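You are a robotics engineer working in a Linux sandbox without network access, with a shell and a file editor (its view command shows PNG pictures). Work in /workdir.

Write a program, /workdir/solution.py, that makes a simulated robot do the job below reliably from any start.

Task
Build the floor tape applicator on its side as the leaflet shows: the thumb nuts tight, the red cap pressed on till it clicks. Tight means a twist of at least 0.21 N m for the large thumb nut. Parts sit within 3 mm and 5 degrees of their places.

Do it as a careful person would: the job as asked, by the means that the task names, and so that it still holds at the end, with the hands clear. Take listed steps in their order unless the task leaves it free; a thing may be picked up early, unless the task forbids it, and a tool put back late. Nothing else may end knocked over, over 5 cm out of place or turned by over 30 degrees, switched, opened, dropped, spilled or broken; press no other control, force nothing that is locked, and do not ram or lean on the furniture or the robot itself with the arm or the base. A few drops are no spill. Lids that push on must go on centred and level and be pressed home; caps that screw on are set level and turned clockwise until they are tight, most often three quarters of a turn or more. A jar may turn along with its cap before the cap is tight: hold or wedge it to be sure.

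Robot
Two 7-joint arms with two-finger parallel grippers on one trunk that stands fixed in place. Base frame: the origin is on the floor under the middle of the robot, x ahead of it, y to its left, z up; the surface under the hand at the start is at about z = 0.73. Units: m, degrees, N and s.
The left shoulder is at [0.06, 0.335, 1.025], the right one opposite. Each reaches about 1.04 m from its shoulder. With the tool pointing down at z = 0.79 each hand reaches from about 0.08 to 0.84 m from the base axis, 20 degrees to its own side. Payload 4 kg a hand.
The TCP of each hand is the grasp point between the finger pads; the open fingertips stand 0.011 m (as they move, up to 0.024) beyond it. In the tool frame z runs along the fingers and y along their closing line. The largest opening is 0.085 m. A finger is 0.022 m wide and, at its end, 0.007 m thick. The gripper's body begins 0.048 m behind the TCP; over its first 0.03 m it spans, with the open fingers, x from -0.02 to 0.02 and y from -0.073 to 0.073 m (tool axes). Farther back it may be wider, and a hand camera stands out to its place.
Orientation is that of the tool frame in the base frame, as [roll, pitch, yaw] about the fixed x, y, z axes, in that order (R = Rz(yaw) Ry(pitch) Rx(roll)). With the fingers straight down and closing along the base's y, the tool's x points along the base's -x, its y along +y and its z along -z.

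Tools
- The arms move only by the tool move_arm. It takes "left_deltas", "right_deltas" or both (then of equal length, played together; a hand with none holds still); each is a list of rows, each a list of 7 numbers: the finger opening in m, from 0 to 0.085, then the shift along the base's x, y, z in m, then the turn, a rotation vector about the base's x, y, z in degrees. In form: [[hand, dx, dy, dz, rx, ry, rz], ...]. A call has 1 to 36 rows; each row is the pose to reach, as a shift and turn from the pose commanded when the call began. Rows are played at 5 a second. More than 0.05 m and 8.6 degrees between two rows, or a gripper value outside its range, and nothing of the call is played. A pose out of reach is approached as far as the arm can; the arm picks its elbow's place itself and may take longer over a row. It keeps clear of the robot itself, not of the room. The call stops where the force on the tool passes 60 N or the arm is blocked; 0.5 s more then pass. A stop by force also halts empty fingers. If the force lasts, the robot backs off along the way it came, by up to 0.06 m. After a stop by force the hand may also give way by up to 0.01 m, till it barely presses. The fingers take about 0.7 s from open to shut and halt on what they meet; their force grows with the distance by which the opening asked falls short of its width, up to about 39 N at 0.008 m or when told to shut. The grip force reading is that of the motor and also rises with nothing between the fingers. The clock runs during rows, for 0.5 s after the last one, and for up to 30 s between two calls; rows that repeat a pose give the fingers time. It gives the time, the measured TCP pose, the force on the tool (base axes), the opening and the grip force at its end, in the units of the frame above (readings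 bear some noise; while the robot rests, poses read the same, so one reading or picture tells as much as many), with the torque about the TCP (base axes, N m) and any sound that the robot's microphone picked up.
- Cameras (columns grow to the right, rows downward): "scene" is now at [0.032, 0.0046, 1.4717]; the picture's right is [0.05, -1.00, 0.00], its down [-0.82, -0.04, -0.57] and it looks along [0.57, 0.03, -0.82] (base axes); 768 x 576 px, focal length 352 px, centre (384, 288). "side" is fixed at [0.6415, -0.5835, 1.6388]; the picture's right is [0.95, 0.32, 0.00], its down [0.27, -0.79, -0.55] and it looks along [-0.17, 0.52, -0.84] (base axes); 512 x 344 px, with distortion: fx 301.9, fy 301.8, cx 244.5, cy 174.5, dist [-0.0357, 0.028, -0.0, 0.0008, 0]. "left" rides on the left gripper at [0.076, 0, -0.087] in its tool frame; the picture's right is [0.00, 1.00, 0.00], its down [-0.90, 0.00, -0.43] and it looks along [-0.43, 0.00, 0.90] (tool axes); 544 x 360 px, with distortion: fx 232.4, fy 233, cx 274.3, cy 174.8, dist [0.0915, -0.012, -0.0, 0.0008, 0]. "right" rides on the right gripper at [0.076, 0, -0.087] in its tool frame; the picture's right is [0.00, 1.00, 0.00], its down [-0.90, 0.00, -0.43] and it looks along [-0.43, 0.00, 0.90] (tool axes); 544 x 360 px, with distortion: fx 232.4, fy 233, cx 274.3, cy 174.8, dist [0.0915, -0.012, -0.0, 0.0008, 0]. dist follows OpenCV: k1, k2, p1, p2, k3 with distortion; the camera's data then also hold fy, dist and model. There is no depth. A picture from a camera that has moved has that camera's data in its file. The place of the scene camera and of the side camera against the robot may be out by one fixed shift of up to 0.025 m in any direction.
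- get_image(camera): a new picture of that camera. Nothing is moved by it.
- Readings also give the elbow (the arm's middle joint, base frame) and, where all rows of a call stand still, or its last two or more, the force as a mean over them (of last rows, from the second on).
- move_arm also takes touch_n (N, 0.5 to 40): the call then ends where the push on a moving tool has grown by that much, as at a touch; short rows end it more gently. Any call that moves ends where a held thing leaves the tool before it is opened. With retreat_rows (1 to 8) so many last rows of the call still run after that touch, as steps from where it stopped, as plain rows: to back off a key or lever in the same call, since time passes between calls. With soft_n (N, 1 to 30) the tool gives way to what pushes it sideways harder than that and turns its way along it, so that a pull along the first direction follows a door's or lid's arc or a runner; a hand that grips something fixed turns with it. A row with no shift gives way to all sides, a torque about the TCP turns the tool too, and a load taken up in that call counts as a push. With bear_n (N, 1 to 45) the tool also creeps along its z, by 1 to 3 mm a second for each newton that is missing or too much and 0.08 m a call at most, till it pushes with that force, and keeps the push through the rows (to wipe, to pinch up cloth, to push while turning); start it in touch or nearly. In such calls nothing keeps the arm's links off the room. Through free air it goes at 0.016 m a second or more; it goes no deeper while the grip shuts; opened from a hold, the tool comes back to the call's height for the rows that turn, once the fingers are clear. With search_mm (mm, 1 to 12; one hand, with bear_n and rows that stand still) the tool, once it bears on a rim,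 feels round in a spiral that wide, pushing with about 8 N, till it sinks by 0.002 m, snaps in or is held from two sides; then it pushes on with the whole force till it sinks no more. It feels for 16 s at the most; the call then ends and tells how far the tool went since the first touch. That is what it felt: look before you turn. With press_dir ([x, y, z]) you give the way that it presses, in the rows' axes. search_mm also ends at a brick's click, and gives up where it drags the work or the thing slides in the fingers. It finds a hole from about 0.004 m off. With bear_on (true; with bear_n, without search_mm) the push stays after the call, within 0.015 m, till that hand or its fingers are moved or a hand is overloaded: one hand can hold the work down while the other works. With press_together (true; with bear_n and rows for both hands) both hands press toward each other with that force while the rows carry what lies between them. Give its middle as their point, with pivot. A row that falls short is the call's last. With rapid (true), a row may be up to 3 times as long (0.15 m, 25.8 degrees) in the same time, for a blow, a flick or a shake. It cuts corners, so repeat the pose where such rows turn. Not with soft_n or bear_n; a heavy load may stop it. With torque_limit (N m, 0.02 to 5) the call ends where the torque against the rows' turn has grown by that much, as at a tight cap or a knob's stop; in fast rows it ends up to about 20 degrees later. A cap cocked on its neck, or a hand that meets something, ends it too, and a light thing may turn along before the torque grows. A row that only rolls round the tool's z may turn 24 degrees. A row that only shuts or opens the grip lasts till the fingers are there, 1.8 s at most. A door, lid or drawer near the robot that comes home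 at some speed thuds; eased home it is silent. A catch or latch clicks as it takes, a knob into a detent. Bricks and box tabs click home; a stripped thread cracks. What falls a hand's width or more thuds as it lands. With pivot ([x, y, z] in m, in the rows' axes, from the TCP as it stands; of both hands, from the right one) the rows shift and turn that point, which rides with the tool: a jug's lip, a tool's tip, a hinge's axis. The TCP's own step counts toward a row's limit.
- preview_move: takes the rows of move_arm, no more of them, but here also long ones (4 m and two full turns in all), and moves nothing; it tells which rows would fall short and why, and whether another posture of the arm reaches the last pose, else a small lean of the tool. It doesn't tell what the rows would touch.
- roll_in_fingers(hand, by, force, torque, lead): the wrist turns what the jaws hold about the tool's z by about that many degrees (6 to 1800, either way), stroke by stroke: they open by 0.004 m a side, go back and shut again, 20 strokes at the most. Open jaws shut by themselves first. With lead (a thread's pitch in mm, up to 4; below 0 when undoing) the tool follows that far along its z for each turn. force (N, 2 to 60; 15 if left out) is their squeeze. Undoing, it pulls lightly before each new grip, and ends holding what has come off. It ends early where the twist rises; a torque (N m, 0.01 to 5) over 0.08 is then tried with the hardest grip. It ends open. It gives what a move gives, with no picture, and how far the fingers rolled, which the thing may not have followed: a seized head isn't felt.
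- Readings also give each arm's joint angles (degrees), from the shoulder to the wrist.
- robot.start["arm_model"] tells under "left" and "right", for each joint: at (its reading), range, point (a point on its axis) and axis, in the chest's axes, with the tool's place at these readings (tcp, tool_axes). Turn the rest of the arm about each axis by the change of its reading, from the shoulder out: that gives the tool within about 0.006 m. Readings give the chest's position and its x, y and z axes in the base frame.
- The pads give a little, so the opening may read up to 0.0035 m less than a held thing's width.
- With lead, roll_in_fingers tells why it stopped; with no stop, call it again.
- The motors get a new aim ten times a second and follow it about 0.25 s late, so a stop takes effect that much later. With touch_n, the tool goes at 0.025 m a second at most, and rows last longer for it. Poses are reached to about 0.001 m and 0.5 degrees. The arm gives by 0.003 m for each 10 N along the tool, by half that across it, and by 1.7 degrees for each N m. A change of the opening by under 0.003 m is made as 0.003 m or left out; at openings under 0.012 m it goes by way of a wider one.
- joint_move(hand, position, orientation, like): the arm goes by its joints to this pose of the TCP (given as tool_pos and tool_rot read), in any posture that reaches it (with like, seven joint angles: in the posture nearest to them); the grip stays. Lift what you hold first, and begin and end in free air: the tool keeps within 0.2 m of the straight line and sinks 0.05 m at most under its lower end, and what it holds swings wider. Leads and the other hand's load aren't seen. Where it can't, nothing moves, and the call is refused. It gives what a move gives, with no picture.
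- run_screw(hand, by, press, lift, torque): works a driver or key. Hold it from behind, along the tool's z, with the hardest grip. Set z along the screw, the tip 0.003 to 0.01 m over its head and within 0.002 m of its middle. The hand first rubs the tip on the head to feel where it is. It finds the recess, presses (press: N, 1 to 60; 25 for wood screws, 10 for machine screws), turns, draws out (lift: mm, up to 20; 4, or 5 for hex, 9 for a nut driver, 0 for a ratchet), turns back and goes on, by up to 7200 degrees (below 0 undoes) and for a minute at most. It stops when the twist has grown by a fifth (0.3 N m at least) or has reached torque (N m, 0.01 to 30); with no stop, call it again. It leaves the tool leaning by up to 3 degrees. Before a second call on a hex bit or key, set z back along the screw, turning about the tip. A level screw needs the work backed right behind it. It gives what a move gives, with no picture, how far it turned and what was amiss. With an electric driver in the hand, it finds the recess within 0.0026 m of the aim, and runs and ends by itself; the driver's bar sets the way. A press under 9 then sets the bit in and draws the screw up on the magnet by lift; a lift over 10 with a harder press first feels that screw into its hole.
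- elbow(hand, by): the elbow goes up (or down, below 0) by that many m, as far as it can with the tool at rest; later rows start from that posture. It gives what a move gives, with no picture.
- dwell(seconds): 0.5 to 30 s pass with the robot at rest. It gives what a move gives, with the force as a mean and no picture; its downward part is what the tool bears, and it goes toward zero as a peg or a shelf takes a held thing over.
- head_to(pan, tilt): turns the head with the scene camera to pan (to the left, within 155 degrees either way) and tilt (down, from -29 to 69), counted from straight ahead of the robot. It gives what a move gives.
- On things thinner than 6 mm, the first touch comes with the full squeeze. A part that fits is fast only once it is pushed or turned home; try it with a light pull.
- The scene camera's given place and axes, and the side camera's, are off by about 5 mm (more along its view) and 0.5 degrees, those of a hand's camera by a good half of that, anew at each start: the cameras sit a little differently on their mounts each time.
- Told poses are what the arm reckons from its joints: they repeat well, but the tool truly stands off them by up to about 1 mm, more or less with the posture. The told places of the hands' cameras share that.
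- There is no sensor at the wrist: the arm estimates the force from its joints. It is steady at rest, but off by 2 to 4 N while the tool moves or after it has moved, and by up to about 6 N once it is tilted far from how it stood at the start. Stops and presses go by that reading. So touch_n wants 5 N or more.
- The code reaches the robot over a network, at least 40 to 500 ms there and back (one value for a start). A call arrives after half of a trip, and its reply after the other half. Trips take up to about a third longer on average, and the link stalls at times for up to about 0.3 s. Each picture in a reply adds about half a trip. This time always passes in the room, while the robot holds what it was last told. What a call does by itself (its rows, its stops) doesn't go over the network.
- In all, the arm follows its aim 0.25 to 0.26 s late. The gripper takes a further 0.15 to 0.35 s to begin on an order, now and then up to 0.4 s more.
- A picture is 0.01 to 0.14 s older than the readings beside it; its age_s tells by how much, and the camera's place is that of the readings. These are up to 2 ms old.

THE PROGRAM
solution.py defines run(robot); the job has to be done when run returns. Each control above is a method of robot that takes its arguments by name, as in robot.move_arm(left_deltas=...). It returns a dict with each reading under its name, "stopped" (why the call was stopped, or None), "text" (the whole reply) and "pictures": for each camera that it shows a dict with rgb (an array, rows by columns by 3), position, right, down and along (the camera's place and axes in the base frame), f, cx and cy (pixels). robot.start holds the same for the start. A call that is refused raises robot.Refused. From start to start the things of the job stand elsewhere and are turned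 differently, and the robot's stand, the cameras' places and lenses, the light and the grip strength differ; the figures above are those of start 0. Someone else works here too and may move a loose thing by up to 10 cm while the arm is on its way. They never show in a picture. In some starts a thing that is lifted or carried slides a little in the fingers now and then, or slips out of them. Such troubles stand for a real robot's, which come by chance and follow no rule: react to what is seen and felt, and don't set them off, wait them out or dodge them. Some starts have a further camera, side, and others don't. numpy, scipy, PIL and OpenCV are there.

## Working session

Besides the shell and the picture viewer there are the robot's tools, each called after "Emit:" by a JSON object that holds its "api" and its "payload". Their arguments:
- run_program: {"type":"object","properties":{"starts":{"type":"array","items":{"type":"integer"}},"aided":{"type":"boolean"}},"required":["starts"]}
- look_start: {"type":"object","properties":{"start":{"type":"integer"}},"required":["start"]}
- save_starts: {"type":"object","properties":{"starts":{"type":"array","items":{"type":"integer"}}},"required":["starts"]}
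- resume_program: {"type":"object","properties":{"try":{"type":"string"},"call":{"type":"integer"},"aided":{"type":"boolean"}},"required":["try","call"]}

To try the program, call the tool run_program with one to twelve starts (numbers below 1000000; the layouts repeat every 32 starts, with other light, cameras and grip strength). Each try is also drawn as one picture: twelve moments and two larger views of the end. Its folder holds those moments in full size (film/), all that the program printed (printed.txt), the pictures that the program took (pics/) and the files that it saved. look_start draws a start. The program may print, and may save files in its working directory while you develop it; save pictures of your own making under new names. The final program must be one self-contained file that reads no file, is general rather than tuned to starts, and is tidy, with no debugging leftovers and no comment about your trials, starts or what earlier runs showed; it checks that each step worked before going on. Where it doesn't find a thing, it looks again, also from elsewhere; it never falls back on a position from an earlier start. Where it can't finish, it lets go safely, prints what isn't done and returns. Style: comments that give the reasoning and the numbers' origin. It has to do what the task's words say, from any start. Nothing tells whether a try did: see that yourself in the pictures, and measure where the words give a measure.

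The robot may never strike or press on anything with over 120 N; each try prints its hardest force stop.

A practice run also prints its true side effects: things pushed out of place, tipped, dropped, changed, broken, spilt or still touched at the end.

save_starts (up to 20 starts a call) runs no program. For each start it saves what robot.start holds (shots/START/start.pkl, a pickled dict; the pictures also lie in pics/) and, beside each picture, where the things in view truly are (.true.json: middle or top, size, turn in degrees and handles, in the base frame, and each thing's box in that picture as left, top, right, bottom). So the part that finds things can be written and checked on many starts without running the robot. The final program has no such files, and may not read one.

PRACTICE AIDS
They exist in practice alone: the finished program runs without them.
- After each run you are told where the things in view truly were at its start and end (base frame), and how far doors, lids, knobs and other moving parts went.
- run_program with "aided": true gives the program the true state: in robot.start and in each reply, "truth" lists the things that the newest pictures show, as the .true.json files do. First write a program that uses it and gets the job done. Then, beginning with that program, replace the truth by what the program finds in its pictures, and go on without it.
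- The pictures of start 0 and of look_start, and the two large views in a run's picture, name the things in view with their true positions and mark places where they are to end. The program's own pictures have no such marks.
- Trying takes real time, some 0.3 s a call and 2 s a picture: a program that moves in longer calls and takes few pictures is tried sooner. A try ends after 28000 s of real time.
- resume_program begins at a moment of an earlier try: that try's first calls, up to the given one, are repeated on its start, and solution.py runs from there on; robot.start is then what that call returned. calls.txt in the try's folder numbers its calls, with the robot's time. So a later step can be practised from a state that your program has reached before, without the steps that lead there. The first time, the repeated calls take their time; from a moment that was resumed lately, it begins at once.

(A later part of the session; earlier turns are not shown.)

```bash
cd /workdir && wc -l src/*.py && cat src/a_head.py src/b_shapes.py
```

```text
    74 src/a_head.py
   177 src/b_shapes.py
   208 src/c_arm.py
   294 src/d_view.py
   262 src/e_bench.py
   241 src/f_plan.py
   623 src/g_job.py
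  1879 total
"""Builds the floor tape applicator as its leaflet shows.

The hand cameras are calibrated on the base frame and survey the table. Each part is then found by fitting its shape to
the pictures, gripped where the fingers have room, measured again in the fingers above its stud, felt onto the stud and
checked in a last picture. Lengths are in metres (tables in millimetres), angles in degrees, forces in newtons.
"""
from collections import namedtuple
from itertools import product

import cv2
import numpy as np
from scipy import ndimage
from scipy.optimize import least_squares
from scipy.spatial import cKDTree
from scipy.spatial.transform import Rotation

MM = 0.001
EYE = np.eye(3)
UP = EYE[2]
DOWN = np.diag([-1.0, 1.0, -1.0])  # tool axes with the fingers down and the camera toward the robot: yaw 0


class Trouble(Exception):
    """Something went otherwise than planned; the step is begun again from a fresh look."""


class Lost(Exception):
    """The job can't go on."""


def turn(vector):
    return Rotation.from_rotvec(vector, degrees=True).as_matrix()


def turn_vector(matrix):
    return Rotation.from_matrix(matrix).as_rotvec(degrees=True)


def spin(angle):
    return turn(angle * UP)


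def length(v):
    return np.linalg.norm(v, axis=-1)


def unit(v):
    return v / np.maximum(length(v), 1e-12)[..., None]


def heading(v):
    return np.degrees(np.arctan2(v[1], v[0]))


def angle_between(a, b):
    return np.degrees(np.arctan2(length(np.cross(a, b)), a @ b))


def swing(a, b):
    """The rotation vector of the shortest turn from direction a to direction b."""
    return unit(np.cross(a, b)) * angle_between(a, b)


def ramp(value, low, high):
    return np.clip((value - low) / (high - low), 0, 1)


def at_height(p, z):
    return np.array([p[0], p[1], z])


def grid(*axes):
    return np.stack(np.meshgrid(*axes, indexing="ij"), -1)


# ----------------------------------------------------------------------------------------------------------------------
# Shapes
# ----------------------------------------------------------------------------------------------------------------------

# A prism from z0 to z1 over all that lies within r of the line a-b: a cylinder if a = b, else a bar with round ends.
Solid = namedtuple("Solid", "colour r z0 z1 a b axes")


def solid(colour, r, z0, z1, a=(0, 0), b=None, axes=EYE):
    return Solid(colour, r * MM, z0 * MM, z1 * MM, np.array(a) * MM, np.array(a if b is None else b) * MM, axes)


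def nearest_on(p, a, b):
    """The point of the line piece a-b that is nearest to p."""
    d = b - a
    return a + np.clip(((p - a) * d).sum(-1) / ((d * d).sum(-1) + 1e-12), 0, 1)[..., None] * d


def inside(solids, points):
    found = np.zeros(points.shape[:-1], bool)
    for s in solids:
        q = points @ s.axes
        found |= (length(q[..., :2] - nearest_on(q[..., :2], s.a, s.b)) < s.r) & (q[..., 2] > s.z0) & (q[..., 2] < s.z1)
    return found


def outline(s, r, step):
    """Points round a solid's centre line at the distance r, with their outward normals."""
    count = int(np.clip(2 * np.pi * r / step, 12 if r > 0.003 else 6, 48))
    angles = np.arange(count) * 2 * np.pi / count
    normals = np.column_stack([np.cos(angles), np.sin(angles)])
    points = np.where((normals @ (s.b - s.a) > 0)[:, None], s.b, s.a) + r * normals
    along = np.linspace(s.a, s.b, int(length(s.b - s.a) / step) + 2)[1:-1]
    across = np.tile(unit(s.b - s.a)[::-1] * [1, -1], (len(along), 1))
    points = np.vstack([points, along + r * across, along - r * across])
    return np.pad(points, ((0, 0), (0, 1))), np.pad(np.vstack([normals, across, -across]), ((0, 0), (0, 1)))


class Shape:
    """A union of solids. A solid that lies within an earlier one marks a bore or a ring of another colour on its ends.

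    skin: points on the surface with normals and colours. rims: points on the solids' end edges, with the normals of
    the wall and of the end face that meet there and the wall's height.
    """

    def __init__(self, name, *solids, step=4.0):
        self.name, self.solids = name, solids
        step *= MM
        hair = 0.2 * MM
        skin, rims = [], []
        for i, s in enumerate(solids):
            others = solids[:i] + solids[i + 1:]
            points, normals = outline(s, s.r, step)
            layers = int((s.z1 - s.z0) / step) + 1
            patches = [(points + (s.z0 + (k + 0.5) * (s.z1 - s.z0) / layers) * UP, normals) for k in range(layers)]
            for z, side in ((s.z0, -UP), (s.z1, UP)):
                for r in np.arange(s.r - min(step, s.r) / 2, 0, -step * 0.8):
                    ring = outline(s, r, step)[0] + z * UP
                    patches.append((ring, np.tile(side, (len(ring), 1))))
                rim, wall, face = (points + z * UP) @ s.axes.T, normals @ s.axes.T, s.axes @ side
                beside = rim + hair * (wall - face)
                seen = ~inside(others, rim + hair * (face - wall)) & ~inside([o for o in others if o.colour == s.colour], beside)
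                rims.append(np.column_stack([rim, wall, np.tile(face, (len(rim), 1)),
                                             ~inside(others, beside) * (s.z1 - s.z0), np.full(len(rim), i)])[seen])
            for points, normals in patches:
                points, normals = points @ s.axes.T, normals @ s.axes.T
                seen = ~inside(others, points + hair * normals) & ~inside(solids[i + 1:], points - hair * normals)
                skin.append(np.column_stack([points, normals, np.full(len(points), i)])[seen])
        self.skin, self.rims = np.vstack(skin), np.vstack(rims)
        self.colours = np.array([s.colour for s in solids])
        self.hulls = [np.vstack([outline(s, s.r + MM, 0.008)[0] + z * UP for z in (s.z0, s.z1)]) @ s.axes.T for s in solids]
        low, high = self.rims[:, :3].min(0), self.rims[:, :3].max(0)
        self.middle, self.reach, self.height = (low + high) / 2, length(high - low) / 2, high[2]


class Body:
    """A shape at a place: p is the origin of its solids and R its axes."""

    def __init__(self, shape, p, R=EYE):
        self.shape, self.p, self.R = shape, np.array(p, float), R
        self.axis = R[:, 2]
        self.middle = self.p + R @ shape.middle

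    def point(self, local):
        return self.p + np.asarray(local) @ self.R.T

    def local(self, points):
        return (points - self.p) @ self.R

    def carry(self, body):
        """A body that is given in this one's axes, as it stands in the room."""
        return Body(body.shape, self.point(body.p), self.R @ body.R)

    def moved(self, shift, rotation=EYE, about=None):
        about = self.middle if about is None else about
        return Body(self.shape, about + shift + rotation @ (self.p - about), rotation @ self.R)

    def surface(self):
        return self.point(np.vstack([self.shape.skin[:, :3], self.shape.rims[:, :3]]))

    def lit(self, colour):
        """Which of the skin's points face up and have this colour."""
        skin = self.shape.skin
        return (skin[:, 3:6] @ self.R[2] > 0.5) & (self.shape.colours[skin[:, 6].astype(int)] == colour)

    def hides(self, points, eye, margin=-0.4 * MM):
        """Which points this body covers from the eye. It is taken a little thinner so as not to hide its own skin."""
        hidden = np.zeros(len(points), bool)
        near = length(nearest_on(self.middle, points, eye) - self.middle) < self.shape.reach + abs(margin)
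        for s in self.shape.solids if near.any() else ():
            axes = self.R @ s.axes
            start, way = (points[near] - self.p) @ axes, (eye - points[near]) @ axes
            t = (np.array([s.z0 - margin, s.z1 + margin]) - start[:, 2:]) / (way[:, 2:] + 1e-12)
            t0, t1 = np.clip(t.min(1), 0, 1), np.clip(t.max(1), 0, 1)
            q0, q1 = start[:, :2] + t0[:, None] * way[:, :2], start[:, :2] + t1[:, None] * way[:, :2]
            q = nearest_on(nearest_on((q0 + q1) / 2, s.a, s.b), q0, q1)
            hidden[near] |= (t1 > t0) & (length(q - nearest_on(q, s.a, s.b)) < s.r + margin)
        return hidden

    def edges(self, eye):
        """The edges that face the eye: points, directions, outward normals, the seen width of the wall beside a crease
        (infinite where the edge has none beside it) and the solid's number."""
        rims = self.shape.rims
        points, wall, face = self.point(rims[:, :3]), rims[:, 3:6] @ self.R.T, rims[:, 6:9] @ self.R.T
        sight = unit(eye - points)
        wall_seen, face_seen = (sight * wall).sum(1), (sight * face).sum(1)
        crease = (wall_seen > 0) & (face_seen > 0) & (rims[:, 9] > 0)
        outward = np.where((face_seen > 0)[:, None], wall, wall + face)
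        rows = [np.column_stack([points, np.cross(wall, face), outward, np.where(crease, rims[:, 9] * wall_seen, np.inf),
                                 rims[:, 10]])[(face_seen > 0) | ((wall_seen > 0) & (rims[:, 9] > 0))]]
        for i, s in enumerate(self.shape.solids):
            axes = self.R @ s.axes
            heights = np.linspace(s.z0, s.z1, int((s.z1 - s.z0) / 0.004) + 2)[1:-1]
            for end in (s.a, s.b)[:1 + any(s.a != s.b)]:
                to_eye = ((eye - self.p) @ axes)[:2] - end
                spread = np.degrees(np.arccos(min(s.r / (length(to_eye) + 1e-9), 1)))
                for normal in (spin(heading(to_eye) + side * spread)[:, 0] for side in (-1, 1) if spread > 0):
                    line = self.p + (np.append(end, 0) + s.r * normal + heights[:, None] * UP) @ axes.T
                    rows.append(np.column_stack([line, np.tile([*axes[:, 2], *axes @ normal, np.inf, i], (len(line), 1))]))
        rows = np.vstack(rows)
        return rows[~self.hides(rows[:, :3], eye)]


# The kit's sizes, measured in calibrated close-ups. Each part's origin is on its bore's axis at its underside.
# Studs: place on the base frame and top above the mat. A takes the wheels, G the guide roller, P the pressure roller,
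# S the spool, H and the short pin L the handle. Both frames are bars of radius 14 mm from stud to stud.
STUDS = {"A": (0, 0, 112), "G": (105, -2.3, 97), "P": (180, -4, 112), "S": (95, 95, 106), "H": (-10, 100, 112),
         "L": (-32.6, 122.6, 31)}
BORE = 4.5


def bars(thickness, *pairs):
    return [solid("orange", 14.2, 0, thickness, STUDS[a][:2], STUDS[b][:2]) for a, b in pairs]


BASE = Shape("base frame", *bars(12, "AP", "PS", "SH", "HA", "HL"), step=5)
FRAME = Shape("side frame", *bars(8, "AP", "PS", "SH", "HA"), step=5)
STUD_SHAPES = {k: Shape("stud " + k, solid("steel", 4, 12, top, (u, v))) for k, (u, v, top) in STUDS.items()}
DISC = Shape("spool disc", solid("dark", 45, 0, 4), solid("dark", 10.5, 4, 20), solid("hole", BORE, 0, 20), step=5)
GUIDE = Shape("guide roller", solid("white", 11, 0, 74), solid("hole", BORE, 0, 74))
WHEEL = Shape("wheel", solid("dark", 29, 3, 13), solid("white", 21, 0, 16), solid(None, BORE, 0, 16))
TAPE = Shape("tape roll", solid("blue", 56, 0, 50), solid(None, 40.5, 0, 50), step=6)  # its card core's bore is 76 mm
SPACER = Shape("spacer", solid("steel", 9, 0, 42), solid("hole", BORE, 0, 42), step=3)
HUB = Shape("spool hub", solid("yellow", 37, 0, 30), solid("yellow", 45, 30, 34), solid("yellow", 11.3, 34, 49),
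            solid(None, BORE, 0, 49), step=5)
PRESSURE = Shape("pressure roller", solid("green", 25, 11, 63), solid("steel", 12, 0, 74), solid("hole", BORE, 0, 74))
WASHER = Shape("washer", solid("steel", 10.75, 0, 2), solid(None, 5, 0, 2), step=2.5)
NUT = Shape("thumb nut", solid("dark", 14.5, 2, 14), solid("brass", 6.2, 0, 14), solid(None, 4.05, 0, 14), step=2.5)
CAP = Shape("red cap", solid("red", 10, 0, 13.7), solid("hole", 4.2, 0, 12), step=2.5)
CAP_HEIGHT = 17  # with its low dome, which shows no edges
# The handle's x runs from its hole for H through its hole for L and on along the grip, which is 37 mm above the foot.
ALONG_X = np.array([[0.0, 0, 1], [1, 0, 0], [0, 1, 0]])
HANDLE = Shape("handle", solid("dark", 14, 0, 74, (0, 0), (32, 0)), solid("dark", 11, 44, 54, (0, 37), axes=ALONG_X),
               solid("dark", 16.3, 54, 157, (0, 37), axes=ALONG_X), solid("hole", BORE, 0, 74),
               solid("hole", BORE, 0, 74, (32, 0)))
```

```bash
cd /workdir && cat src/e_bench.py
```

```text
# ----------------------------------------------------------------------------------------------------------------------
# What is on the table
# ----------------------------------------------------------------------------------------------------------------------

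MAT_THICKNESS = 0.010
LEAFLET_HEIGHT, LEAFLET_LEAN = 300, 30  # an A3 sheet, in mm, that leans back by so many degrees
WALL_ROOM = 0.15  # the hand's camera sweeps 0.1 m round the fingers
SUPPORT = 0.008  # the washers and the side frame are laid out on supports of this height
# The tilts at which a part can come to rest: upright, on its side, upside down. Large and plain ones come first, so
# that they are accounted for when the small ones are looked for.
RESTS = {FRAME: (0,), TAPE: (0, 90), HUB: (0, 75, 155, 180), PRESSURE: (0, 90), HANDLE: (0, 90, -90),
         DISC: (0, 155, 180), WHEEL: (0, 90), GUIDE: (0, 90), CAP: (0, 90, 180), WASHER: (0,), NUT: (0, 90),
         SPACER: (0, 90)}
LEDGES = (0.012, 0.03, 0.05, 0.07, 0.094)  # heights at which a fallen part may lie on the rig
FOUND = 0.75  # parts score 0.85 to 1.9, stray shadows and edges about 0.6
ALIKE_BOTH_WAYS_UP = (TAPE, PRESSURE, WHEEL, GUIDE, NUT, WASHER, SPACER)


def find_base(views, cells):
    """The base frame, on a mat at the cells' height: of the two orange frames, the one with a lug at L."""
    model, top = Body(BASE, cells[0, 0]), cells + BASE.height * UP
    image = overhead(views, "orange", top)
    for base, score in match_plan(image, cells, model, "orange", range(0, 360, 3), 8):
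        lug = length(top - base.point(np.append(STUDS["L"][:2], 12) * MM)) < 0.008
        if score > 0.33 and lug.any() and image[lug].mean() > 0.5:
            return base
    return None


def largest_patch(mask, cells):
    labels = ndimage.label(ndimage.binary_opening(mask, iterations=3))[0]
    return cells[labels == 1 + np.bincount(labels.ravel(), minlength=2)[1:].argmax()]


def rectangle_round(points):
    centre, size, angle = cv2.minAreaRect(np.float32(points[:, :2]))
    return np.append(centre, 0), spin(angle), (np.array(size) + CELL) / 2


def beyond(rectangle, points):
    centre, axes, half = rectangle
    return (abs((points - centre) @ axes)[..., :2] - half).max(-1)


class Bench:
    """The mat, the leaflet, the rig (the base frame with the parts that are on it) and the loose parts."""

    def __init__(self, base):
        self.base, self.mounted, self.loose = base, [], []
        self.mat_z = base.p[2]
        self.mat = self.table = self.bare = None
        self.leaflet, self.doubted = [], []

    def rig(self):
        studs = [Body(shape, self.base.p, self.base.R) for shape in STUD_SHAPES.values()]
        return [self.base, *studs, *map(self.base.carry, self.mounted)]

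    def bodies(self, but=None):
        return self.rig() + self.leaflet + [body for body in self.loose if body is not but]

    def learn_mat_colour(self, views):
        """The mat's colour in a camera: the median over the ground round the base frame, most of which is bare."""
        ground = cells_round(at_height(self.base.middle, self.mat_z), (0.1, 0.2))[::3, ::3]
        views[0].camera.mat = np.median(np.vstack([
            sample(view.tint, view.project(ground))[sample(view.unexplained(self.rig()), view.project(ground)) > 0]
            for view in views]), 0)

    def whole_table(self):
        return cells_round(at_height(self.base.middle, self.mat_z), (0.36, 0.66))

    def map_table(self, views):
        cells = self.whole_table()
        bare = overhead(views, "mat", cells) > 0.5
        self.mat = rectangle_round(largest_patch(bare, cells))
        self.bare = cells, ndimage.distance_transform_edt(bare) * CELL
        cells = cells - MAT_THICKNESS * UP
        self.table = rectangle_round(largest_patch((overhead(views, "wood", cells) > 0.4) | (beyond(self.mat, cells) < 0.01), cells))
        # The leaflet is the large white patch behind the rig. Seen from the front, that patch begins at its foot: the
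        # side of its outline that shows the most length toward the robot.
        white = (overhead(views, "white", cells) > 0.5) & (beyond(self.mat, cells) > -0.06) & (cells[..., 0] > self.base.middle[0])
        patch = largest_patch(ndimage.binary_closing(white, iterations=2), cells)
        if len(patch) * CELL ** 2 > 0.008:
            corners = cv2.approxPolyDP(cv2.convexHull(np.float32(patch[:, :2])), 0.004, True)[:, 0]
            sides = np.roll(corners, -1, 0) - corners
            i = sides[:, 1].argmin()
            half = length(sides[i]) / 2 / MM + 8
            sheet = Shape("leaflet", solid("white", 1, 0, LEAFLET_HEIGHT, (0, -half), (0, half)), step=10)
            self.leaflet = [Body(sheet, at_height(corners[i] + sides[i] / 2, cells[0, 0, 2]),
                                 spin(heading(sides[i]) + 90) @ turn([0, LEAFLET_LEAN, 0]))]

    def floor(self, points, margin=0.0):
        return self.mat_z - MAT_THICKNESS * (beyond(self.mat, points) > margin)

    def off_wall(self, points):
        """How far points are from the wall, which runs along the table's left edge."""
        centre, axes, half = self.table
        return centre[1] + abs(axes[1, :2]) @ half - points[..., 1]

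    def within_work(self, points):
        """Whether a part can be at these points: on the table, neither behind the leaflet nor at its very foot, and
        not among the other people's things along the wall."""
        clear = (beyond(self.table, points) < -0.005) & (self.off_wall(points) > WALL_ROOM)
        for sheet in self.leaflet:
            q = (points - sheet.p) @ sheet.R
            clear &= (q[..., 0] < -0.008) | (abs(q[..., 1]) > sheet.shape.solids[0].b[1] + 0.02)
        return clear

    def settled(self, body, lift=0.0):
        """The body as it comes to rest at its place: level, or tipped over the mat's edge where that lowers it most."""
        def rested(body):
            points = body.point(body.shape.rims[:, :3])
            return body.moved((lift + (self.floor(points) - points[:, 2]).max()) * UP)

        tilt = angle_between(body.axis, UP)
        rests = np.abs(RESTS[body.shape] + (180,) * (body.shape in ALIKE_BOTH_WAYS_UP))
        rest = rests[abs(rests - tilt).argmin()]
        body = body.moved(0, turn(unit(np.cross(UP, body.axis)) * (rest - tilt)))
        if body.shape is CAP and rest == 180:
            lift += CAP_HEIGHT * MM - CAP.height
        if not 0 < beyond(self.mat, body.middle) < body.shape.reach:
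            return rested(body)
        edge = np.cross(UP, unit(beyond(self.mat, body.middle + MM * EYE) - beyond(self.mat, body.middle)))
        return min((rested(body.moved(0, turn(edge * angle))) for angle in range(0, 42, 2)), key=lambda b: b.middle[2])

    def sunk(self, body, shift=0):
        """The share of a body's skin that lies within the rig or under the floor, and so can't be there."""
        skin = body.shape.skin
        points = body.point(skin[:, :3] - MM * skin[:, 3:6]) + shift
        within = points[:, 2] < self.floor(points)
        for other in self.rig():
            if length(other.middle - body.middle - shift) < other.shape.reach + body.shape.reach:
                local = other.local(points)
                within |= inside(other.shape.solids, local) & ~inside(TAPE.solids[1:] * (other.shape is TAPE), local)
        return within.mean()

    @staticmethod
    def best_views(views, body, others, count=4):
        """The views that show most of the body, from near and through the middle of the lens, with their masks."""
        def worth(view):
            shown = sample(view.free, view.project(body.point(body.shape.rims[:, :3])), cv2.INTER_NEAREST).mean()
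            return (shown > 0.4) * shown ** 2 / length(view.p - body.middle)

        views = [view for view in sorted(views, key=worth, reverse=True)[:count] if worth(view) > 0]
        return views, [view.unexplained(others, body) for view in views]

    def measure(self, body, views, others):
        """Fits a loose part to the views. Returns it with a score from 0 to 2, for its colours and its edges."""
        views, masks = self.best_views(views, body, others)
        if not views:
            return body, 0.0
        # Shadows beside a dark part can look more like it than a slightly missed guess, so several guesses are tried.
        steps = np.arange(-1, 1.01, 1 / round(2.4 + 60 * body.shape.reach)) * (0.006 + 0.15 * body.shape.reach)
        shifts = grid(steps, steps, [0.0]).reshape(-1, 3)
        scores = (likeness(views, masks, body, shifts) - length(shifts)).reshape(len(steps), -1)
        peaks = np.flatnonzero((scores == ndimage.maximum_filter(scores, 3)) & (scores > scores.max() - 0.12))
        guesses = list(shifts[peaks[np.argsort(-scores.flat[peaks])[:2]]])
        guesses += [np.zeros(3)] * int(length(np.array(guesses)).min() > 0.002)
        others = [other for other in others if length(other.middle - body.middle) < 0.12 + other.shape.reach]
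        twist = 5 * (body.shape in (HANDLE, FRAME))
        fits = []
        for guess in map(body.moved, guesses):
            if body.shape is CAP:
                guess = right_way_up(fit(views, guess, (5, 5, 0, 0, 0, 0), others=others)[0], views)
            # Height and tilt are what pictures from above tell least well, so a plain rest on the floor is preferred.
            free, edges = fit(views, guess, (5, 5, 4, 8, 8, twist), others=others, axes=guess.R)
            fits.append((free, edges - 0.15))
            for lift in (0, SUPPORT)[:1 + (body.shape in (WASHER, FRAME))]:
                rest = self.settled(free if twist else guess, lift)
                if abs(rest.middle[2] - guess.middle[2]) < 0.011 and self.sunk(rest) < 0.04:
                    yaw = 8 * (twist or abs(rest.axis[2]) < 0.95)
                    fits.append(fit(views, rest, (5, 5, 0, 0, 0, yaw), others=others))
        return max(((body, edges + likeness(views, masks, body)[0]) for body, edges in fits), key=lambda f: f[1])

    def guesses(self, shape, views, cells, others, lift):
        """The part in each of its rests, so far above the floor, where the colours within the cells suggest it."""
        for tilt in RESTS[shape]:
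            colour = "white" if shape is WHEEL and tilt == 0 else shape.solids[0].colour
            model = Body(shape, np.zeros(3), turn([tilt, 0, 0]))
            model = model.moved((self.mat_z + lift - model.surface()[:, 2].min()) * UP)
            height = model.point(shape.skin[:, :3])[model.lit(colour), 2].mean() - self.mat_z
            top = cells + UP * (self.floor(cells) + height - cells[..., 2])[..., None]
            yaws = range(0, 360, 3 if shape is FRAME else 15 if shape is HANDLE or tilt % 180 else 360)
            places = match_plan(overhead(views, colour, top, others, model), cells, model, colour, yaws, 12)
            for guess in [body for body, score in places if score > max(0.12, 0.5 * places[0][1])
                          and self.within_work(at_height(body.middle, self.mat_z))][:4]:
                for flip in (0, 180)[:1 + (shape not in (*ALIKE_BOTH_WAYS_UP, CAP) and len(yaws) == 24)]:
                    yield guess.moved(0, spin(flip))

    def tumbled(self, body, views, others):
        """Shifts and turns a guess, in ever smaller steps, to where its colours agree best with the views."""
        ways = [*EYE, *-EYE] if body.shape in (HANDLE, FRAME) else None
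        for angle in np.array([24, 24, 24, 16, 16, 8, 8, 4]) / (1 + 2 * (body.shape is FRAME)):
            shown, masks = self.best_views(views, body, others)
            shifts = grid(*[[0, -1, 1]] * 3).reshape(-1, 3) * (MM + body.shape.reach * angle / 120)
            trials = [body] + [body.moved(0, turn(angle * way)) for way in ways or (*body.R.T[:2], *-body.R.T[:2])]
            scores = np.array([likeness(shown, masks, trial, shifts) for trial in trials]).ravel()
            trials = [trial.moved(shift) for trial in trials for shift in shifts]
            body = trials[max([0, *np.argsort(-scores)[:10]], key=lambda i: scores[i] - self.sunk(trials[i]))]
        return body

    def find(self, shape, views, cells, others, fallen=False):
        """The best match for a part within the cells, other than the known bodies, and its score.

        One that has fallen may also lie at any tilt, on the rig or against it.
        """
        def rough(body):
            return likeness(*self.best_views(views, body, others), body)[0] - self.sunk(body)

        lift = SUPPORT * (shape in (WASHER, FRAME))
        guesses = [self.settled(guess, lift) for guess in self.guesses(shape, views, cells, others, lift)]
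        if fallen:
            round_rig = cells_round(self.base.middle, 0.16 + shape.reach)
            aloft = [guess for lift in LEDGES for guess in self.guesses(shape, views, round_rig, others, lift)]
            guesses += [self.tumbled(guess, views, others) for guess in sorted(guesses + aloft, key=rough)[-6:]]
        fits = [self.measure(guess, views, others) for guess in guesses]
        # Most parts stand upright, and a lying shape is the more easily matched by shadows and by the table's edges.
        return max([(None, 0.0)] + [(body, score - 0.1 * (abs(body.axis[2]) < 0.7) - 2 * self.sunk(body))
                                    for body, score in fits], key=lambda f: f[1])

    def refresh(self, views, near, reach):
        """Measures the loose parts within reach of a point anew. One that isn't where it was is looked for within the
        10 cm that it may have been moved, and forgotten if it isn't there either."""
        gone = []
        for body in [body for body in self.loose if length(body.middle - near) < reach + body.shape.reach]:
            others = self.bodies(but=body)
            shown, masks = self.best_views(views, body, others)
            uv = [view.project(body.point(body.shape.skin[:, :3])) for view in shown]
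            if any(sample(mask, where, cv2.INTER_NEAREST).mean() > 0.5 for mask, where in zip(masks, uv)):
                self.loose.remove(body)
                again, score = self.measure(body, views, others)
                (self.loose if score > FOUND else gone).append(again if score > FOUND else body)
        for body in sorted(gone, key=lambda body: list(RESTS).index(body.shape)):
            self.add_found(body.shape, views, cells_round(body.middle, 0.12 + body.shape.reach))

    def add_found(self, shape, views, cells, fallen=False):
        body, score = self.find(shape, views, cells, self.bodies() + self.doubted, fallen)
        if score > FOUND:
            self.loose.append(body)
        return score > FOUND

    def track(self, views, others=()):
        """Measures the rig anew: it stands loose on the mat and may have been nudged or moved."""
        others = [*others, *(body for body in self.loose if length(body.middle - self.base.middle) < 0.25)]
        riders = [Body(shape, np.zeros(3)) for shape in STUD_SHAPES.values()]
        others += map(self.base.carry, riders)
        riders = [body for body in self.mounted if body.shape not in (TAPE, NUT, CAP, SPACER)]
        others += [self.base.carry(body) for body in self.mounted if body not in riders]
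        base = Body(BASE, at_height(self.base.p, self.mat_z), self.base.R)
        base, score = fit(views, base, (4, 4, 0.3, 0, 0, 2), (6, 3, 1.5), others, riders=riders)
        if score < 0.45:
            top = base.carry(next((body for body in riders if body.shape is FRAME), Body(BASE, np.zeros(3))))
            cells = cells_round(top.middle + top.shape.height / 2 * UP, 0.25)
            image = overhead(views, "orange", cells, [body for body in self.loose if body.shape is FRAME])
            guess = match_plan(image, cells, top, "orange", range(-45, 46, 2))[0][0]
            base, score = fit(views, Body(BASE, at_height(guess.p, self.mat_z), guess.R), (6, 6, 0.3, 0, 0, 3),
                              (8, 5, 3, 1.5), riders=riders)
        if score < 0.45:
            raise Trouble("the base frame can't be made out")
        self.base = base
        return score
```

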